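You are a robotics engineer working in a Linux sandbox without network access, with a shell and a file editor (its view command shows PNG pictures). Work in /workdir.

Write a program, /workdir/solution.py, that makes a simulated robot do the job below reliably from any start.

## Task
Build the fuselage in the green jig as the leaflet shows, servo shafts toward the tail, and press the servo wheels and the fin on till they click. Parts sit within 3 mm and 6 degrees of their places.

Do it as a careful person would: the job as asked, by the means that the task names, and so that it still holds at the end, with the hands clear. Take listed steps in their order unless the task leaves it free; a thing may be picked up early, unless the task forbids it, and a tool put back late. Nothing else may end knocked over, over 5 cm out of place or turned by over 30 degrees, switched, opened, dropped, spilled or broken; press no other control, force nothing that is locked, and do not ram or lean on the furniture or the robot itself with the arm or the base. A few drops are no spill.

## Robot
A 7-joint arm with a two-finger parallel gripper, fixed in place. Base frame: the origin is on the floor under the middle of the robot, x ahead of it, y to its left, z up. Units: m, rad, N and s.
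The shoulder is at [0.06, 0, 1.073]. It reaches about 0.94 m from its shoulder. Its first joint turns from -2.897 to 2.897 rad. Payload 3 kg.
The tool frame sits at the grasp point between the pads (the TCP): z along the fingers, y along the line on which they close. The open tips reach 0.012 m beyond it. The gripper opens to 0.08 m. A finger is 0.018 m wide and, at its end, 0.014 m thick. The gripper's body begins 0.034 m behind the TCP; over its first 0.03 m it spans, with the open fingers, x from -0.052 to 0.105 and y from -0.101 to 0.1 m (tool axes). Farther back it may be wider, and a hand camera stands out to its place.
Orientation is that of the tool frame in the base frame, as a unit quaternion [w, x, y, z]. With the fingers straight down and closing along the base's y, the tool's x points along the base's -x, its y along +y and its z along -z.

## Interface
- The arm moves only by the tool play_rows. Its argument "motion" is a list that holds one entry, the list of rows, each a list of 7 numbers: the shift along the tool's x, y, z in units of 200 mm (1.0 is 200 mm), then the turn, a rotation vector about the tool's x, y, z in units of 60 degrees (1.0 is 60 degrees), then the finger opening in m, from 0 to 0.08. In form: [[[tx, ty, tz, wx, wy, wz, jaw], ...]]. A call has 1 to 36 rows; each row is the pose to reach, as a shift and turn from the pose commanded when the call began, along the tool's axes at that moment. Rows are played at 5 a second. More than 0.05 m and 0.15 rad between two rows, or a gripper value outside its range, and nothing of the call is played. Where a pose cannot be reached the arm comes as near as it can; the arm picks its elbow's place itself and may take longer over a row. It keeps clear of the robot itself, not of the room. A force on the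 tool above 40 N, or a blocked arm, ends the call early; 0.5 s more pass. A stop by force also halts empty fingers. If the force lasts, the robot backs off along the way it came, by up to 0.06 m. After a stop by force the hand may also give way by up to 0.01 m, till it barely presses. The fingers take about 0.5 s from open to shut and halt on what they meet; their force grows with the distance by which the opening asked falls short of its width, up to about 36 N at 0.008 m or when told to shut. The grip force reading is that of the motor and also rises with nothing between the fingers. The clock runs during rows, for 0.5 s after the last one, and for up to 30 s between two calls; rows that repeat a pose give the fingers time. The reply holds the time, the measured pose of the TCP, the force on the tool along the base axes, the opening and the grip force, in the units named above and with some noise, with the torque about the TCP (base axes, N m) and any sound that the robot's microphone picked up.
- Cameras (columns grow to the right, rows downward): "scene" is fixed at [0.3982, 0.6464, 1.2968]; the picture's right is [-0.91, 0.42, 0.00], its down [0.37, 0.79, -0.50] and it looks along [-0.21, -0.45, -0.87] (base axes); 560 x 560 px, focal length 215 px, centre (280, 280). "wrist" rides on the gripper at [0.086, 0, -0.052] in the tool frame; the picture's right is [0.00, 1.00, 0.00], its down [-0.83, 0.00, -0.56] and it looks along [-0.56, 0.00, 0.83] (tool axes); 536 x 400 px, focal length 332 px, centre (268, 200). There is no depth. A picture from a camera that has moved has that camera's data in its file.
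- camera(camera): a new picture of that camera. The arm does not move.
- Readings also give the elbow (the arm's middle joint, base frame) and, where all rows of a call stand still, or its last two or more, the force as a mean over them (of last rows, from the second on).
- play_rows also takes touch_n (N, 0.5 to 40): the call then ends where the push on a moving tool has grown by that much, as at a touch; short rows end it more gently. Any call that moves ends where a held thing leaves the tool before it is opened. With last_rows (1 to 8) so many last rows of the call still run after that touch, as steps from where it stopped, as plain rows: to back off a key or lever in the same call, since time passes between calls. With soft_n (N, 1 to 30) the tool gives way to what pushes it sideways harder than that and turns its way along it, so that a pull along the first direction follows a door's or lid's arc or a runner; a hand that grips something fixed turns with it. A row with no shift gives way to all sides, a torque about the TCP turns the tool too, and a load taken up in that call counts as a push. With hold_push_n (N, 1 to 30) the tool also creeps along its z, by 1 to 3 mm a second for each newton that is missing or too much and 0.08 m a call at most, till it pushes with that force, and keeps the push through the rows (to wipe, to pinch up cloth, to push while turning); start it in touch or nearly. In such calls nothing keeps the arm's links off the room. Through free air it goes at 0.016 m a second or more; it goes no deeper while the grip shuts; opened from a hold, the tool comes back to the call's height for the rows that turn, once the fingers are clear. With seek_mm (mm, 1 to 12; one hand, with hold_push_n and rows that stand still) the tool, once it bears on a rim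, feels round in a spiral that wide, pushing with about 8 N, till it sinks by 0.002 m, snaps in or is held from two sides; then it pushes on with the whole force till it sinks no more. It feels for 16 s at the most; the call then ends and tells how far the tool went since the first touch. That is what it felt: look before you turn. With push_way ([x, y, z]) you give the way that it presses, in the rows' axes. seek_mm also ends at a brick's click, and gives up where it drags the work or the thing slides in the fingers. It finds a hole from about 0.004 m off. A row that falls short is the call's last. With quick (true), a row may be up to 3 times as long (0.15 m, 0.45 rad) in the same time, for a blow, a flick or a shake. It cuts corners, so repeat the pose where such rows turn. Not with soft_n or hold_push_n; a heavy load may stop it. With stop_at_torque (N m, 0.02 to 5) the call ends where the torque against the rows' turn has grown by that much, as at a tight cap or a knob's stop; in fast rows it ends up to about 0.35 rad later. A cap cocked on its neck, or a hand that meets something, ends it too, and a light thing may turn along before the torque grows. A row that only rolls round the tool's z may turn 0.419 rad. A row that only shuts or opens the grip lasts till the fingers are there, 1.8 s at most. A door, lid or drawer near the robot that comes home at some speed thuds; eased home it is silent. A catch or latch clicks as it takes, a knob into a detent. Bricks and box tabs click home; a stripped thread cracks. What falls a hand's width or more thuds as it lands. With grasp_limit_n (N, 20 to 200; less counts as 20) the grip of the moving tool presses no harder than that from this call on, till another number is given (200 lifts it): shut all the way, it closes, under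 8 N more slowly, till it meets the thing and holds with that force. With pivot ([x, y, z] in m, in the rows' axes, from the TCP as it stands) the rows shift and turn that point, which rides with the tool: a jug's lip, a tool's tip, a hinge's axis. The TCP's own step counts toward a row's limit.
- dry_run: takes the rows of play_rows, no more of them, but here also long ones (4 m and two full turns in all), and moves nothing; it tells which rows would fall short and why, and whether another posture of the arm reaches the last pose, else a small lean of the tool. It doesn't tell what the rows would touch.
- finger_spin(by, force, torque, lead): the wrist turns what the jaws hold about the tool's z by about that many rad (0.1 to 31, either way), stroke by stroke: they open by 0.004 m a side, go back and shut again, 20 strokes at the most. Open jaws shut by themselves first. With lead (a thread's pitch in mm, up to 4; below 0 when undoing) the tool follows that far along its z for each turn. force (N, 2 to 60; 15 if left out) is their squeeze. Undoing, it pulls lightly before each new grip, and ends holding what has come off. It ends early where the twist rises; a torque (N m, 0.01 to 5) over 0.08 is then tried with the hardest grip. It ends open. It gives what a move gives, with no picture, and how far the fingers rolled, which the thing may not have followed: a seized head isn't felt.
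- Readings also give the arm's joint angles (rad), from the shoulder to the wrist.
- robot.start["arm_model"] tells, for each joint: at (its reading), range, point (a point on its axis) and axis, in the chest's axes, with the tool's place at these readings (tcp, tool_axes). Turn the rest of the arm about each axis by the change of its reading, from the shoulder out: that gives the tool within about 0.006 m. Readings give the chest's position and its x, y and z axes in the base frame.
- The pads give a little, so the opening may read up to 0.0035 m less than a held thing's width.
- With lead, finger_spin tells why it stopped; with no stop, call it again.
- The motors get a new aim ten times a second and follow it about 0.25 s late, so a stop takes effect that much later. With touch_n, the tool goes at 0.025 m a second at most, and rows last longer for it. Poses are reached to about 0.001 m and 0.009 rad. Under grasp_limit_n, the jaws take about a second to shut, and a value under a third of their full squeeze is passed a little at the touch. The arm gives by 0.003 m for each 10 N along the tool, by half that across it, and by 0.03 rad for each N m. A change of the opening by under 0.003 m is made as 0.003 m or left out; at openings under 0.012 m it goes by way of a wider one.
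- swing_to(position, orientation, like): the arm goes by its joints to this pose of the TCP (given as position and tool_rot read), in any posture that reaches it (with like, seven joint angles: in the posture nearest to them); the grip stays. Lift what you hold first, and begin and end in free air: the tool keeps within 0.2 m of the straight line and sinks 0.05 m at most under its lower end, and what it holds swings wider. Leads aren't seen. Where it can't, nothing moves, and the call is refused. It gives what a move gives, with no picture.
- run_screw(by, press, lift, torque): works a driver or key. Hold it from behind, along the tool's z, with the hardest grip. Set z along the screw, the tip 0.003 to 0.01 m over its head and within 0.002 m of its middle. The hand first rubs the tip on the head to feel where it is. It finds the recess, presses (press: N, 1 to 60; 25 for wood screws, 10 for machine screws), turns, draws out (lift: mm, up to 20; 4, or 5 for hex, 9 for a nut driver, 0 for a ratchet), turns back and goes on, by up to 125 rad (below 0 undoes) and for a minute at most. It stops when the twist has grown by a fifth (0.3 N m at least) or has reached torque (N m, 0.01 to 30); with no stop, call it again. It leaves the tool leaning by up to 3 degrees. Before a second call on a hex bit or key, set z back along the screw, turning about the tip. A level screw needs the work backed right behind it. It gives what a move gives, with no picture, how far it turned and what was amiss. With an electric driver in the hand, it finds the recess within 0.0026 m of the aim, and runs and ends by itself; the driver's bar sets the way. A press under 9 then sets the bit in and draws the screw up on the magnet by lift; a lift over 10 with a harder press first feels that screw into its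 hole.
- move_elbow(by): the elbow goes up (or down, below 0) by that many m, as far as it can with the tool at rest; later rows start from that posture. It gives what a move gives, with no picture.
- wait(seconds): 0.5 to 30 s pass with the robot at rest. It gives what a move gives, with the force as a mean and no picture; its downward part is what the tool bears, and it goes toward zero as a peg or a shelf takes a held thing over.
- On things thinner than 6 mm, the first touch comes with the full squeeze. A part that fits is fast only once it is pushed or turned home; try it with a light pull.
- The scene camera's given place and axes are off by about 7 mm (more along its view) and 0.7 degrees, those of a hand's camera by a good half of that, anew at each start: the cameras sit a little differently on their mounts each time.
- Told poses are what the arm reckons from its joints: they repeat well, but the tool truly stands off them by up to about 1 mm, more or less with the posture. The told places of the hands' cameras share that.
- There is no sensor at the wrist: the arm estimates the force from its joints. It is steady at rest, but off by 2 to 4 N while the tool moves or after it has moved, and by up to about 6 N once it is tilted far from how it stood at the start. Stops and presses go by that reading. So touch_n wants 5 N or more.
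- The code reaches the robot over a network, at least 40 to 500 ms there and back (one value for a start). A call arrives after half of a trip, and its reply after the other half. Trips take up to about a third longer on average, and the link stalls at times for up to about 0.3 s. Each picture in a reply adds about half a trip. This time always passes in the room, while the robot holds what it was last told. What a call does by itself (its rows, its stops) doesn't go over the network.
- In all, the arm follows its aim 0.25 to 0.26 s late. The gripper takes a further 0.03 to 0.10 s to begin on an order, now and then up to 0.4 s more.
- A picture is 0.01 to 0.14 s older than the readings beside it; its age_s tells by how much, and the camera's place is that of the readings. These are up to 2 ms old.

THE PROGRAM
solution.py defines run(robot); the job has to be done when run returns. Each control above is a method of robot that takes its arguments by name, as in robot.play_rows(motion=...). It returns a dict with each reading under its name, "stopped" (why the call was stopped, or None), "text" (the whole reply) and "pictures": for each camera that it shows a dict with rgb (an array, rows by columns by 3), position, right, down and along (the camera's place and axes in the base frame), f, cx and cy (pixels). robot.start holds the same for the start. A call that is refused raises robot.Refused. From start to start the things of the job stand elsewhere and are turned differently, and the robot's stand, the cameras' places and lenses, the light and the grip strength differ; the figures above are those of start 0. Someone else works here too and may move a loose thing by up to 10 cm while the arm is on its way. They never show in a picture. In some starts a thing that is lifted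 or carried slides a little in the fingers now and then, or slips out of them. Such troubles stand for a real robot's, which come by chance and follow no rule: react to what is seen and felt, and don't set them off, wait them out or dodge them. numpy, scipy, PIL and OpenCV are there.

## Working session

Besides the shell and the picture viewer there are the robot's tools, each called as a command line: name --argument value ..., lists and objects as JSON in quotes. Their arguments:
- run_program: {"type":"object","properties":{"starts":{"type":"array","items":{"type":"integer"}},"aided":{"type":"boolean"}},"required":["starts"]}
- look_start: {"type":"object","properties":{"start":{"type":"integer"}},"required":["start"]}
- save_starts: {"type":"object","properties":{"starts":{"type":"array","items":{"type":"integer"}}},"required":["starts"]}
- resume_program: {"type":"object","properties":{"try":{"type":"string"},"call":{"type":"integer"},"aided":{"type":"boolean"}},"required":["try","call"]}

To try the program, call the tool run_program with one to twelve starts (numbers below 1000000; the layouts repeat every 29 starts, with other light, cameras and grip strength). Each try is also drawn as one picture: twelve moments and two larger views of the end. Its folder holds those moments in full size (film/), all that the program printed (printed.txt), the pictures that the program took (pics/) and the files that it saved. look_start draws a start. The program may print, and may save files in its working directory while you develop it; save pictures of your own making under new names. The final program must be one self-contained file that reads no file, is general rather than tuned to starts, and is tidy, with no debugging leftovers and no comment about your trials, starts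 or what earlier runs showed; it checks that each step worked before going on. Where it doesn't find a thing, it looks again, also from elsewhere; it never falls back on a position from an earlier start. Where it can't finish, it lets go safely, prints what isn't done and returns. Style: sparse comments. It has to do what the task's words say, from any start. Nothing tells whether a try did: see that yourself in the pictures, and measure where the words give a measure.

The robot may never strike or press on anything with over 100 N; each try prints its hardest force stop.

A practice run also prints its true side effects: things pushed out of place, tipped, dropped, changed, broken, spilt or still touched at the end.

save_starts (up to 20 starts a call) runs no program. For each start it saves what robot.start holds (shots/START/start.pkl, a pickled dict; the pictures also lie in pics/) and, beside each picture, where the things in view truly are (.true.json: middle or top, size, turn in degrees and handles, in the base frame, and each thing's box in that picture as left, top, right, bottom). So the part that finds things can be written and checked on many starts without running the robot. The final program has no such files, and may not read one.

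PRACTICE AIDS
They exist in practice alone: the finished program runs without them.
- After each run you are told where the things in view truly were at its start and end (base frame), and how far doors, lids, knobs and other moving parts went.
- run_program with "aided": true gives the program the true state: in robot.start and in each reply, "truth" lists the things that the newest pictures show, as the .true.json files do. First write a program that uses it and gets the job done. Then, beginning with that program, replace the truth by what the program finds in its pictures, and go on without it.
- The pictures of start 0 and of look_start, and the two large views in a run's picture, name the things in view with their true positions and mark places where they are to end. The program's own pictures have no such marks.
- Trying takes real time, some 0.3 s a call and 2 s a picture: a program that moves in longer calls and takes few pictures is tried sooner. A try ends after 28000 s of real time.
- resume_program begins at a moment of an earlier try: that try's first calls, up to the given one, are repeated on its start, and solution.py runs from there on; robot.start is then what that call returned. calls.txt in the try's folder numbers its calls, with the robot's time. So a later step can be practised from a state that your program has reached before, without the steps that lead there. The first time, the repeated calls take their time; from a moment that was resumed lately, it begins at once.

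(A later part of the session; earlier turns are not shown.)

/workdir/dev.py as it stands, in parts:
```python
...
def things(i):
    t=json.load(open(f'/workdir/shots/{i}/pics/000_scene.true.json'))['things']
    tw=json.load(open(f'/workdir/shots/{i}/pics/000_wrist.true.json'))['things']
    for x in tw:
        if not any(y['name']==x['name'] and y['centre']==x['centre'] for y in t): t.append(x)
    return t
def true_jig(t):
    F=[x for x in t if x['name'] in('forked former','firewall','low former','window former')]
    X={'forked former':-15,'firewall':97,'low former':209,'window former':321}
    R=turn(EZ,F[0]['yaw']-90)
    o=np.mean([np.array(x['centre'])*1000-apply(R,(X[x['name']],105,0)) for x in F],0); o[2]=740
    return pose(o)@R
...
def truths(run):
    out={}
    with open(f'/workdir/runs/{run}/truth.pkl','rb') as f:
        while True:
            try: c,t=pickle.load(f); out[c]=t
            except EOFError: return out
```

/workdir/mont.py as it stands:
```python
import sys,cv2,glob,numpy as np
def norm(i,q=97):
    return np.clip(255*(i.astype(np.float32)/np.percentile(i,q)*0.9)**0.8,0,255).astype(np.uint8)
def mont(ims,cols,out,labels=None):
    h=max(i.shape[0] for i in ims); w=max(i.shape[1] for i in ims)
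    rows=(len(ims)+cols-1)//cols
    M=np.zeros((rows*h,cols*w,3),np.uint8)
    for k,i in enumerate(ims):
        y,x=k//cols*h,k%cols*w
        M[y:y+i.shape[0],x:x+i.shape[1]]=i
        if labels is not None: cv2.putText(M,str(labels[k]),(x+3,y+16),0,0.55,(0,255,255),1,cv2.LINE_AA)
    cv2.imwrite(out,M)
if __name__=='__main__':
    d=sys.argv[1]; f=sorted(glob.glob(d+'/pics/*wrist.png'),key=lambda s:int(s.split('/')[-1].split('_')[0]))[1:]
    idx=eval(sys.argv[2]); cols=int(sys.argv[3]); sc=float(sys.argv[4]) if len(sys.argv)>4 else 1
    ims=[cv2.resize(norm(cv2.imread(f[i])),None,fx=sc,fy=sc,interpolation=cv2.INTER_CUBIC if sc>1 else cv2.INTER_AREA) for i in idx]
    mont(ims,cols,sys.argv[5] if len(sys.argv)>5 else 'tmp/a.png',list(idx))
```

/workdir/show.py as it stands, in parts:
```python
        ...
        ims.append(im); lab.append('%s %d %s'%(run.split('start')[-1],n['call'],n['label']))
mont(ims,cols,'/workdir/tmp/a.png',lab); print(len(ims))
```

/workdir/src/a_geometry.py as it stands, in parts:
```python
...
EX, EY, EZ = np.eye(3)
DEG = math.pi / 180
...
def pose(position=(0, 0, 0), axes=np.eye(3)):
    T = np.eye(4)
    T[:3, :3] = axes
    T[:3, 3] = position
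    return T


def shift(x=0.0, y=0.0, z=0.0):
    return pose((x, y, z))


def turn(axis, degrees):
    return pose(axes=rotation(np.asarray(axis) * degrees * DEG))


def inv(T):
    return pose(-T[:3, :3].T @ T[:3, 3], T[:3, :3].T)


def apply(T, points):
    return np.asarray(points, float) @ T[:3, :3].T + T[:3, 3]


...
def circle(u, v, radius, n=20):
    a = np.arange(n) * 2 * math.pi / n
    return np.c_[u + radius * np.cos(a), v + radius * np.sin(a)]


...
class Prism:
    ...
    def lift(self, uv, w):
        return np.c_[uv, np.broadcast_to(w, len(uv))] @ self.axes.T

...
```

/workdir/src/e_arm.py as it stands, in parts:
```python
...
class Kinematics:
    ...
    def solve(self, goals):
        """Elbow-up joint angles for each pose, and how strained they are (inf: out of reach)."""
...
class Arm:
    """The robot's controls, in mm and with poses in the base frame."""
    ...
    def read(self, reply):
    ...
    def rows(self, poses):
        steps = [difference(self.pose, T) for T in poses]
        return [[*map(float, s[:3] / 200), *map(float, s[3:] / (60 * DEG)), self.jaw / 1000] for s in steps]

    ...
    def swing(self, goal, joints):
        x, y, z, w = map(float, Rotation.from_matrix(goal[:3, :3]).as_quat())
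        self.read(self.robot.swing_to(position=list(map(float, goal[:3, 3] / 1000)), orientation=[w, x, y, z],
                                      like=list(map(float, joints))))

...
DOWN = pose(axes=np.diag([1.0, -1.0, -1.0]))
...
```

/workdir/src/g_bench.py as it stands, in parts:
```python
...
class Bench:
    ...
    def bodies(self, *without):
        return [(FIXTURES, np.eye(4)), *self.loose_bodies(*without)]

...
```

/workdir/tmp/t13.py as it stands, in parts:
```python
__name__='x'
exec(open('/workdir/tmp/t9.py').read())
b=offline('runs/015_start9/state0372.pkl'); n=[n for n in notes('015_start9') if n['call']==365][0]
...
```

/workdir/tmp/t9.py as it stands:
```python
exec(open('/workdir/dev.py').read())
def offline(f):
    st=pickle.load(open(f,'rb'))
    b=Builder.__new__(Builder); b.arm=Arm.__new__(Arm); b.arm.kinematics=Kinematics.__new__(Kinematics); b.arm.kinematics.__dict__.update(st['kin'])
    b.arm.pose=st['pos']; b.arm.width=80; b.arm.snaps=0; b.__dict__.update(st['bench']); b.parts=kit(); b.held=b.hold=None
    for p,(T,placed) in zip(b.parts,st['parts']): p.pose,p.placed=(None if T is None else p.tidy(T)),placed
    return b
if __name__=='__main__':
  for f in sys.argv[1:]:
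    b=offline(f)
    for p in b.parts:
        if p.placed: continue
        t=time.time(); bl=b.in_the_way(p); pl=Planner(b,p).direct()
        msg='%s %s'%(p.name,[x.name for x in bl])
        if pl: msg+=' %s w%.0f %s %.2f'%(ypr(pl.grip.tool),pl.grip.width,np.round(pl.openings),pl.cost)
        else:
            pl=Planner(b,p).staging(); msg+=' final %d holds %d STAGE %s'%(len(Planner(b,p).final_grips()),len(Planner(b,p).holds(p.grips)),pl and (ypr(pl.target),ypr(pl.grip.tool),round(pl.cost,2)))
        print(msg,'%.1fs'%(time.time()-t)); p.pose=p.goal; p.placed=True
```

```bash
cd /workdir && rm STOP && mkdir -p lay && python3 - <<'EOF'
import glob,shutil
for s in range(29):
    fs=[sorted(glob.glob(d+'/state*.pkl'))[0] for d in sorted(glob.glob(f'runs/01[12356]_start{s}')) if glob.glob(d+'/state*.pkl')]
    shutil.copy(fs[-1],f'lay/{s}.pkl')
EOF
cat > top.py <<'EOF'
"""top.py states... : top views"""
__name0__=__name__; __name__='x'
exec(open('/workdir/tmp/t9.py').read())
COL=dict(green=(90,140,70),floor=(150,200,220),rack=(60,90,130),wood=(90,150,200),ply=(50,110,170),dowel=(80,170,230),black=(30,30,30),grey=(130,130,130),white=(255,255,255),red=(30,30,220),navy=(100,30,20),blue=(220,90,20),yellow=(0,220,240),paper=(235,235,235),hand=(255,0,255))
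def topview(b,s=0.55,extra=()):
    im=np.full((int(720*s),int(920*s),3),200,np.uint8)
    px=lambda p:np.c_[(p[:,0]+216)*s,(460-p[:,1])*s]
    pr=[(apply(T,p.corners)[:,2].max(),p,T) for sh,T in b.bodies()+list(extra) for p in sh.prisms]
    for _,p,T in sorted(pr,key=lambda e:e[0]):
        h=cv2.convexHull((px(apply(T,np.vstack([p.lift(p.a,p.lo),p.lift(p.a,p.hi)])))*8).astype(np.int32))
        if p.paint!='hand': cv2.fillPoly(im,[h],COL[p.paint],cv2.LINE_AA,3)
        cv2.polylines(im,[h],True,(255,0,255) if p.paint=='hand' else (60,60,60),1,cv2.LINE_AA,3)
    r=px(apply(inv(b.jig),[[0,0,0]]))[0]
    for R in (330,840): cv2.circle(im,tuple(r.astype(int)),int(R*s),(0,0,255),1)
    for p in b.parts:
        if p.pose is not None and p.pose[2,2]<0.995 and p.axis!=1: cv2.putText(im,'%.0f'%np.degrees(np.arccos(p.pose[2,2])),tuple((px(apply(p.pose,[p.shape.middle]))[0]+8).astype(int)),0,0.45,(0,0,160),1,cv2.LINE_AA)
    return im
if __name0__=='__main__':
    fs=[f if '/' in f else f'lay/{f}.pkl' for f in sys.argv[1:]]
    mont([topview(offline(f)) for f in fs],3,'/workdir/tmp/a.png',[f.split('/')[-1] for f in fs])
EOF
python3 top.py 0 1 2 3 4 5 6 7 8 9 10 11 12 13 14 && cp tmp/a.png tmp/b.png && python3 top.py 15 16 17 18 19 20 21 22 23 24 25 26 27 28
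python3 - <<'EOF'
__name__='x'
exec(open('/workdir/tmp/t9.py').read())
for s in range(29):
    b=offline(f'lay/{s}.pkl'); t=things(s); Jt=true_jig(t); msg=[]
    d=[x for x in sorted(glob.glob(f'runs/01[12356]_start{s}')) if os.path.exists(x+'/truth.pkl')]
    if d: T=truths(d[-1].split('/')[1]); t=t+[x for c in sorted(T) if c<38 for x in T[c]]
    for p in b.parts:
        if p.pose is None: msg.append(p.name+' MISSING'); continue
        key=p.name.split()[-1] if 'former' not in p.name else p.name
        ts=[x for x in t if x['name'].endswith(key) and 'yaw' in x]
        m=apply(p.pose,p.shape.middle)
        e=[(np.linalg.norm(apply(inv(Jt),np.array(x['centre'])*1000)-m),x['tilt']) for x in ts]
        if not e or min(e)[0]>4: msg.append('%s %s at %s'%(p.name,'%.0f tilt %d'%min(e) if e else 'no truth',m.round()))
    print(s,msg)
EOF
```

```text
0 []
1 ['servo wheel no truth at [ 594. -112.    8.]', 'servo wheel no truth at [635. -52.   8.]', 'fin no truth at [604. 115.  45.]']
2 ['servo wheel no truth at [ 581. -132.    8.]', 'servo wheel no truth at [570. -66.   8.]', 'fin no truth at [604. 115.  45.]']
3 ['servo 16 tilt 0 at [ 679. -226.   31.]']
4 []
5 ['servo wheel 77 tilt 0 at [635. -85.   8.]']
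6 []
7 ['servo wheel no truth at [577. -82.   8.]', 'servo wheel no truth at [583. -33.   8.]', 'fin no truth at [604. 115.  45.]']
8 ['servo wheel 47 tilt 0 at [ 632. -112.   16.]', 'fin no truth at [604. 115.  45.]']
9 ['servo wheel no truth at [594. -97.   8.]', 'servo wheel no truth at [ 632. -136.    8.]', 'fin no truth at [604. 115.  45.]']
10 ['servo wheel no truth at [572. -84.   8.]', 'servo wheel no truth at [613. -90.   8.]', 'fin no truth at [604. 115.  45.]']
11 ['servo wheel 56 tilt 0 at [630. -56.   8.]', 'fin no truth at [604. 115.  45.]']
12 ['servo wheel no truth at [ 609. -111.    8.]', 'servo wheel no truth at [ 570. -122.   13.]', 'fin no truth at [604. 115.  45.]']
13 ['servo wheel no truth at [631. -66.   8.]', 'servo wheel no truth at [620. -22.   9.]', 'fin no truth at [604. 115.  46.]']
14 ['servo wheel no truth at [ 632. -112.   16.]', 'servo wheel no truth at [ 587. -103.    9.]', 'fin no truth at [604. 115.  45.]']
15 ['boom 40 tilt 1 at [-52. -68.  13.]']
16 ['servo wheel no truth at [ 595. -105.    8.]', 'servo wheel no truth at [611. -63.   9.]', 'fin no truth at [604. 115.  45.]']
17 ['servo wheel no truth at [631. -98.   9.]', 'servo wheel no truth at [581. -79.   8.]', 'fin no truth at [604. 115.  45.]']
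18 ['servo wheel no truth at [594. -99.   8.]', 'servo wheel no truth at [589. -36.   9.]', 'fin no truth at [604. 115.  45.]']
19 ['servo wheel 437 tilt 0 at [385. 330.  27.]']
20 []
21 ['servo wheel no truth at [614. -68.   8.]', 'servo wheel no truth at [ 573. -147.   13.]', 'fin no truth at [604. 115.  45.]']
22 []
23 ['servo wheel no truth at [ 591. -112.    8.]', 'servo wheel no truth at [631. -99.   9.]', 'fin no truth at [604. 115.  45.]']
24 ['servo wheel 50 tilt 0 at [636. -89.   8.]']
25 ['servo wheel no truth at [625. -62.   8.]', 'servo wheel no truth at [ 589. -108.    8.]', 'fin no truth at [604. 115.  45.]']
26 []
27 []
28 ['servo wheel no truth at [611. -87.   8.]', 'servo wheel no truth at [587. -38.   8.]', 'fin no truth at [604. 115.  45.]']
```

View /workdir/tmp/b.png

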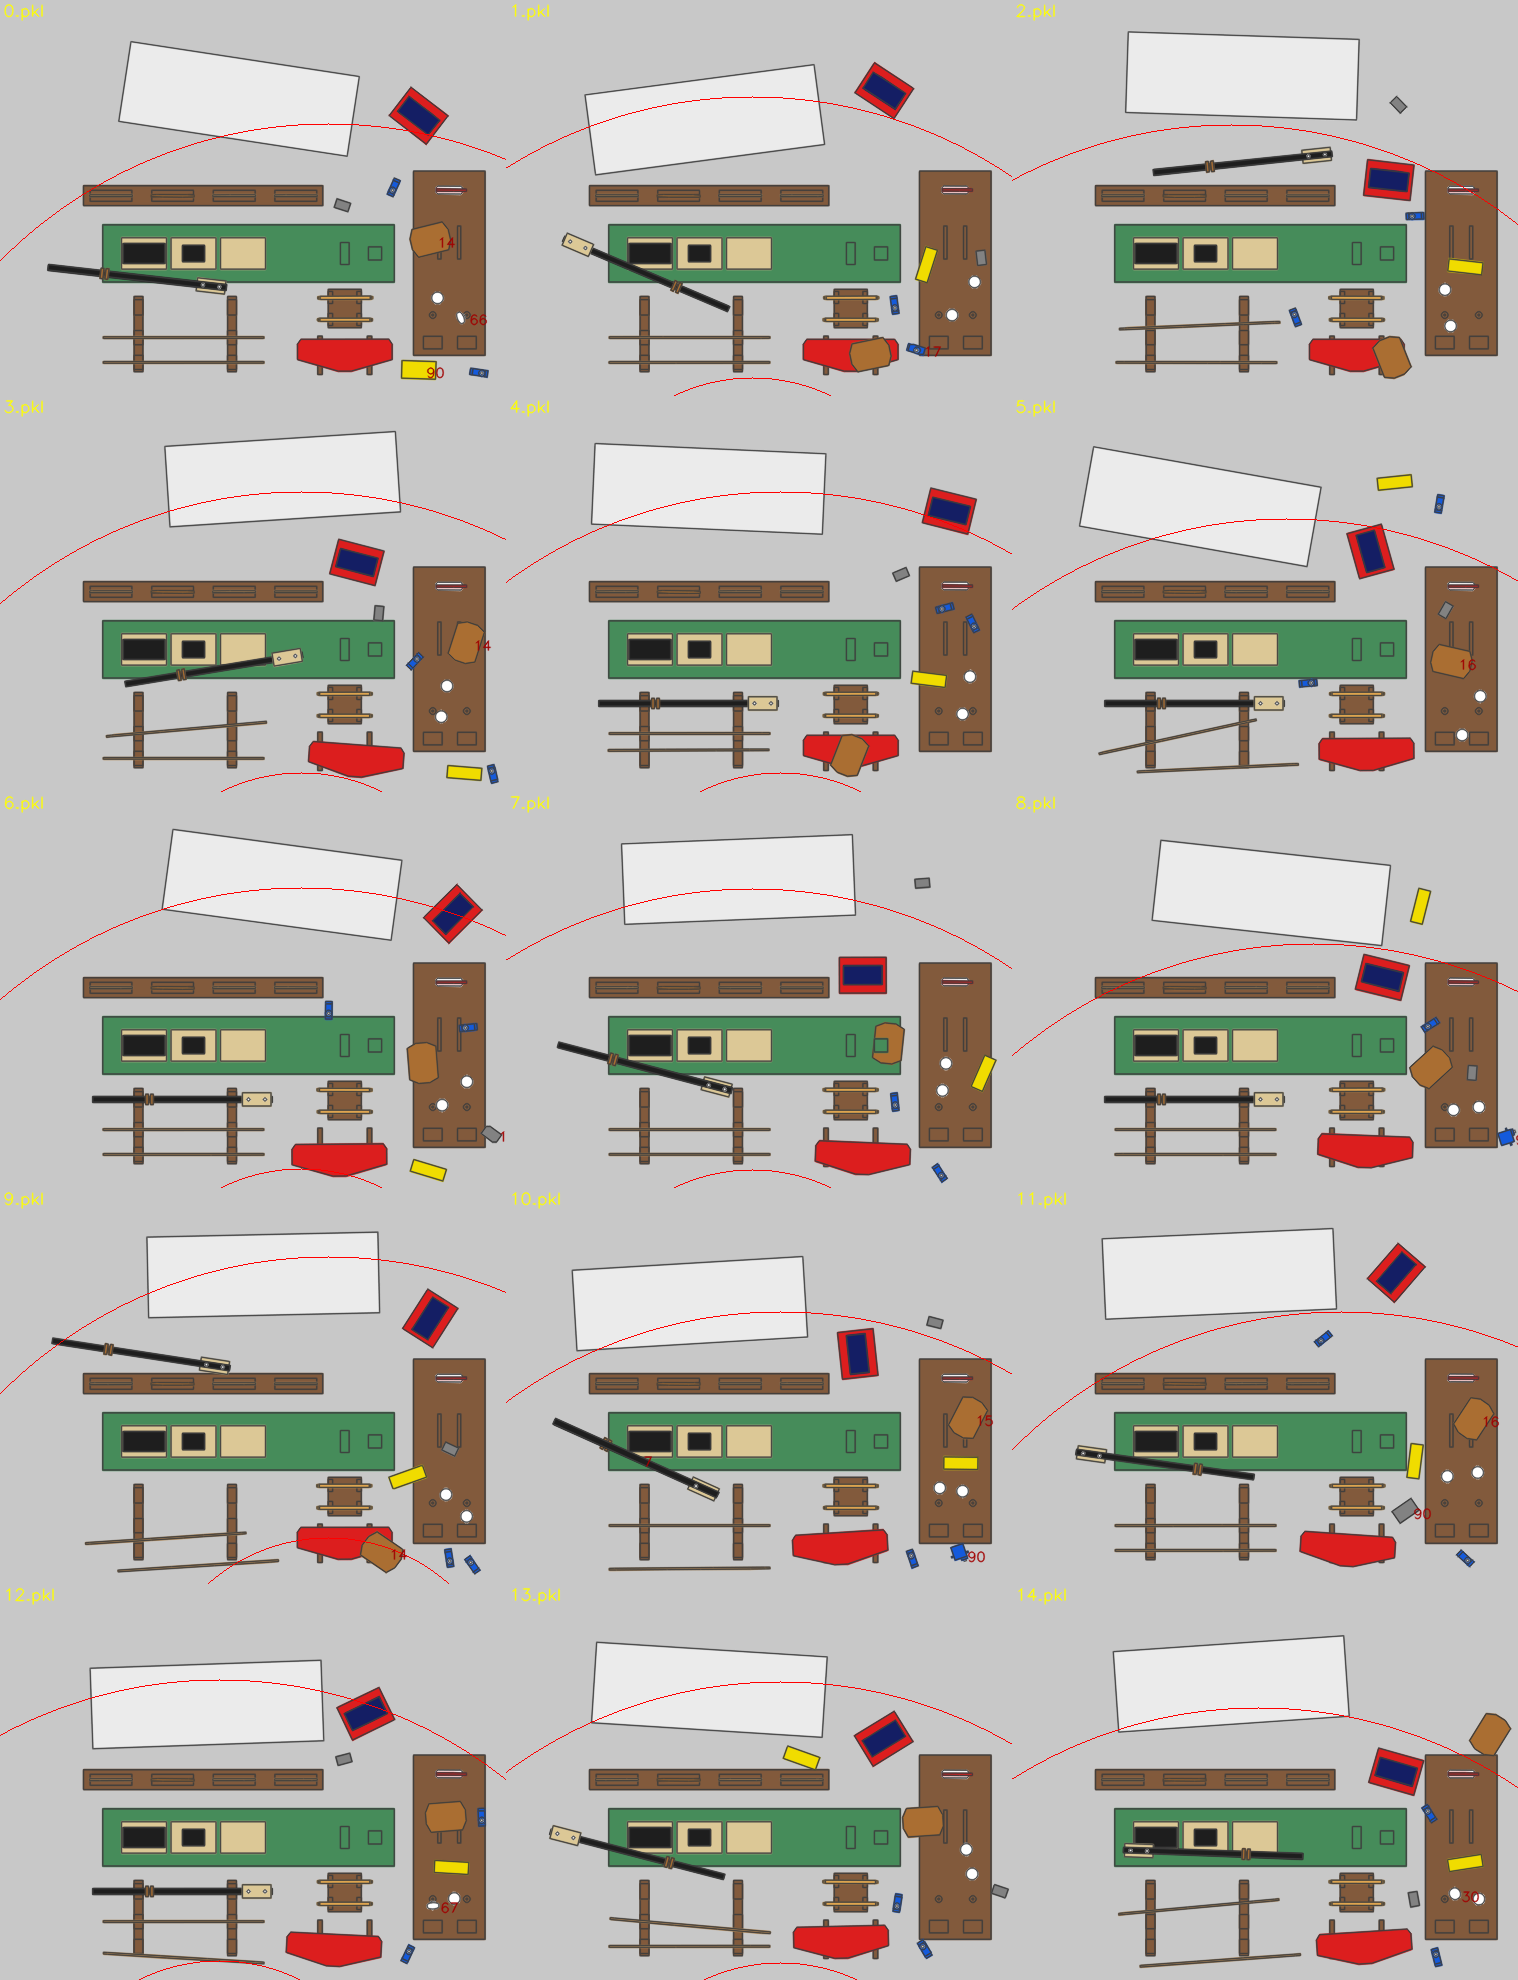

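View /workdir/tmp/a.png

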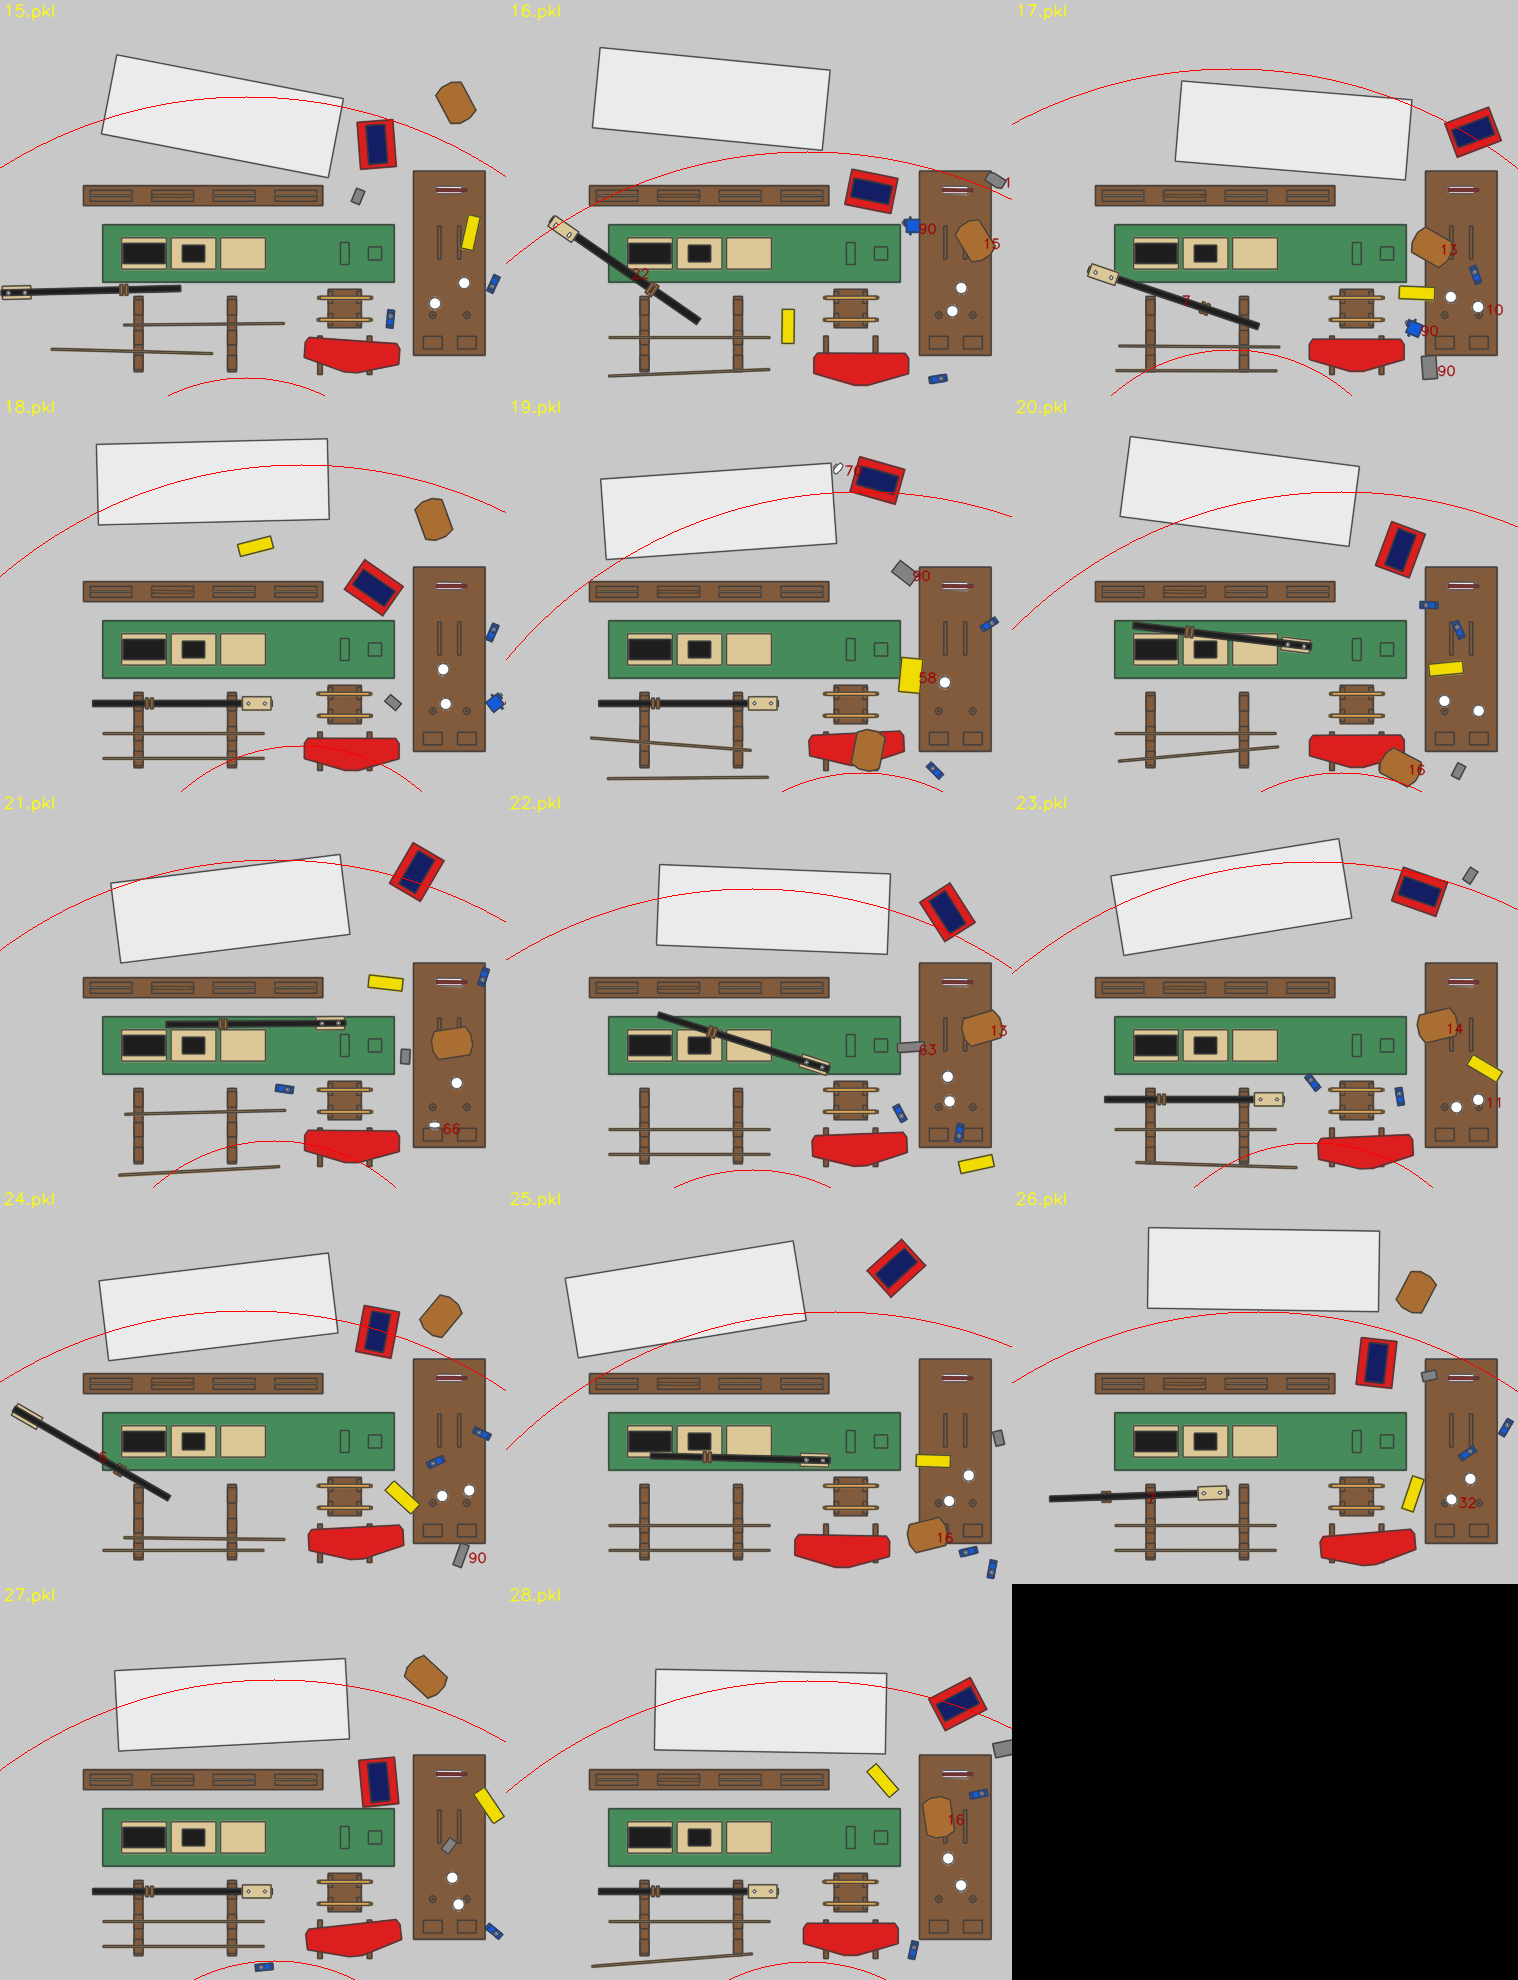

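```bash
cd /workdir && cat > solution.py <<'EOF'
exec(open('/workdir/dev.py').read())
def run(robot):
    arm=Arm(robot); K=arm.kinematics; out=[]
    ax=K.point[0]*(1,1,0); az=math.atan2(arm.pose[1,3],arm.pose[0,3]-60)/DEG
    F=pose(ax)@turn(EZ,az)
    for yaw in (0,60,120,180,-60,-120):
        mid=F@shift(450,0,1000)@turn(EZ,yaw)@DOWN
        q,s=K.solve([mid])
        if not np.isfinite(s[0]): print('no',yaw); continue
        try: arm.swing(mid,q[0])
        except robot.Refused as e: print(yaw,e); continue
        for z in (765,860):
          for r,lean in [(r,l) for r in (300,270,240,210) for l in (0,15,-15)]+[(790,0),(805,0),(850,20),(865,20),(885,35),(900,35),(910,50),(925,50)]:
            T=F@shift(r,0,z)@turn(EY,-lean)@turn(EZ,yaw)@DOWN
            q,s=K.solve([T])
            t=robot.dry_run(motion=[arm.rows([T])])['text']
            out.append((yaw,z,r,lean,q[0],s[0],t))
    pickle.dump(out,open('out.pkl','wb'))
EOF
```

```text
(no output)
```

run_program --starts '[9]'

```text
start 9: the program ran to its end; ended at 31 s after 205 calls; force stops 0; side effects: none; picture: runs/017_start9/film.png
truly, at the start (base frame, m): forked former middle [0.61, 0.397, 0.781], turned 0.0 degrees; firewall middle [0.61, 0.285, 0.772], turned 0.0 degrees; low former middle [0.61, 0.173, 0.768], turned 0.0 degrees; window former middle [0.61, 0.061, 0.781], turned 0.0 degrees; nose hatch middle [0.728, -0.183, 0.754], turned 147.0 degrees; wing dowel middle [0.385, -0.028, 0.759], turned 0.0 degrees; wing dowel middle [0.425, -0.028, 0.759], turned 0.0 degrees; fuselage side middle [0.279, 0.238, 0.773], turned -86.0 degrees; fuselage side middle [0.329, 0.297, 0.777], turned -86.0 degrees; tail boom middle [0.663, 0.342, 0.754], turned -99.0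 degrees; tailplane middle [0.32, -0.028, 0.754], turned 0.0 degrees; micro servo middle [0.293, -0.218, 0.756], turned -172.0 degrees; micro servo middle [0.281, -0.26, 0.756], turned 34.0 degrees; small battery middle [0.44, -0.143, 0.759], turned 110.0 degrees; receiver middle [0.491, -0.22, 0.765], turned 65.0 degrees; servo plate middle [0.304, -0.095, 0.757], turned 144.0 degrees
truly, at the end (base frame, m): forked former middle [0.61, 0.397, 0.781], turned 0.0 degrees; firewall middle [0.61, 0.285, 0.772], turned 0.0 degrees; low former middle [0.61, 0.173, 0.768], turned 0.0 degrees; window former middle [0.61, 0.061, 0.781], turned 0.0 degrees; nose hatch middle [0.728, -0.183, 0.754], turned 147.0 degrees; wing dowel middle [0.385, -0.028, 0.759], turned 0.0 degrees; wing dowel middle [0.425, -0.028, 0.759], turned 0.0 degrees; fuselage side middle [0.279, 0.238, 0.773], turned -86.0 degrees; fuselage side middle [0.329, 0.297, 0.777], turned -86.0 degrees; tail boom middle [0.663, 0.342, 0.754], turned -99.0 degrees; tailplane middle [0.32, -0.028, 0.754], turned 0.0 degrees; micro servo middle [0.293, -0.218, 0.756], turned -172.0 degrees; micro servo middle [0.281, -0.26, 0.756], turned 34.0 degrees; small battery middle [0.44, -0.143, 0.759], turned 110.0 degrees; receiver middle [0.491, -0.22, 0.765], turned 65.0 degrees; servo plate middle [0.304, -0.095, 0.757], turned 144.0 degrees
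no 60
```

```bash
cd /workdir; wc -l src/*; cat build.py
```

```text
   239 src/a_geometry.py
   119 src/b_models.py
   154 src/c_edges.py
   306 src/c_search.py
   100 src/d_jig.py
   185 src/e_arm.py
   140 src/f_parts.py
   239 src/g_bench.py
   129 src/h_plan.py
   343 src/i_build.py
    59 src/z_dev.py
  2013 total
import glob,sys
final=len(sys.argv)>1 and sys.argv[1]=='final'
out=''
for f in sorted(glob.glob('/workdir/src/*.py')):
    s=open(f).read()
    if final:
        if 'z_dev' in f: continue
        s=s.replace('builder = restore(robot) or Builder(robot)  # dev','builder = Builder(robot)')
        s=''.join(l for l in s.splitlines(True) if not l.rstrip().endswith('# dev'))
    out+=s
compile(out,'solution.py','exec')
open('/workdir/solution.py','w').write(out); print(len(out.splitlines()),'lines')
```

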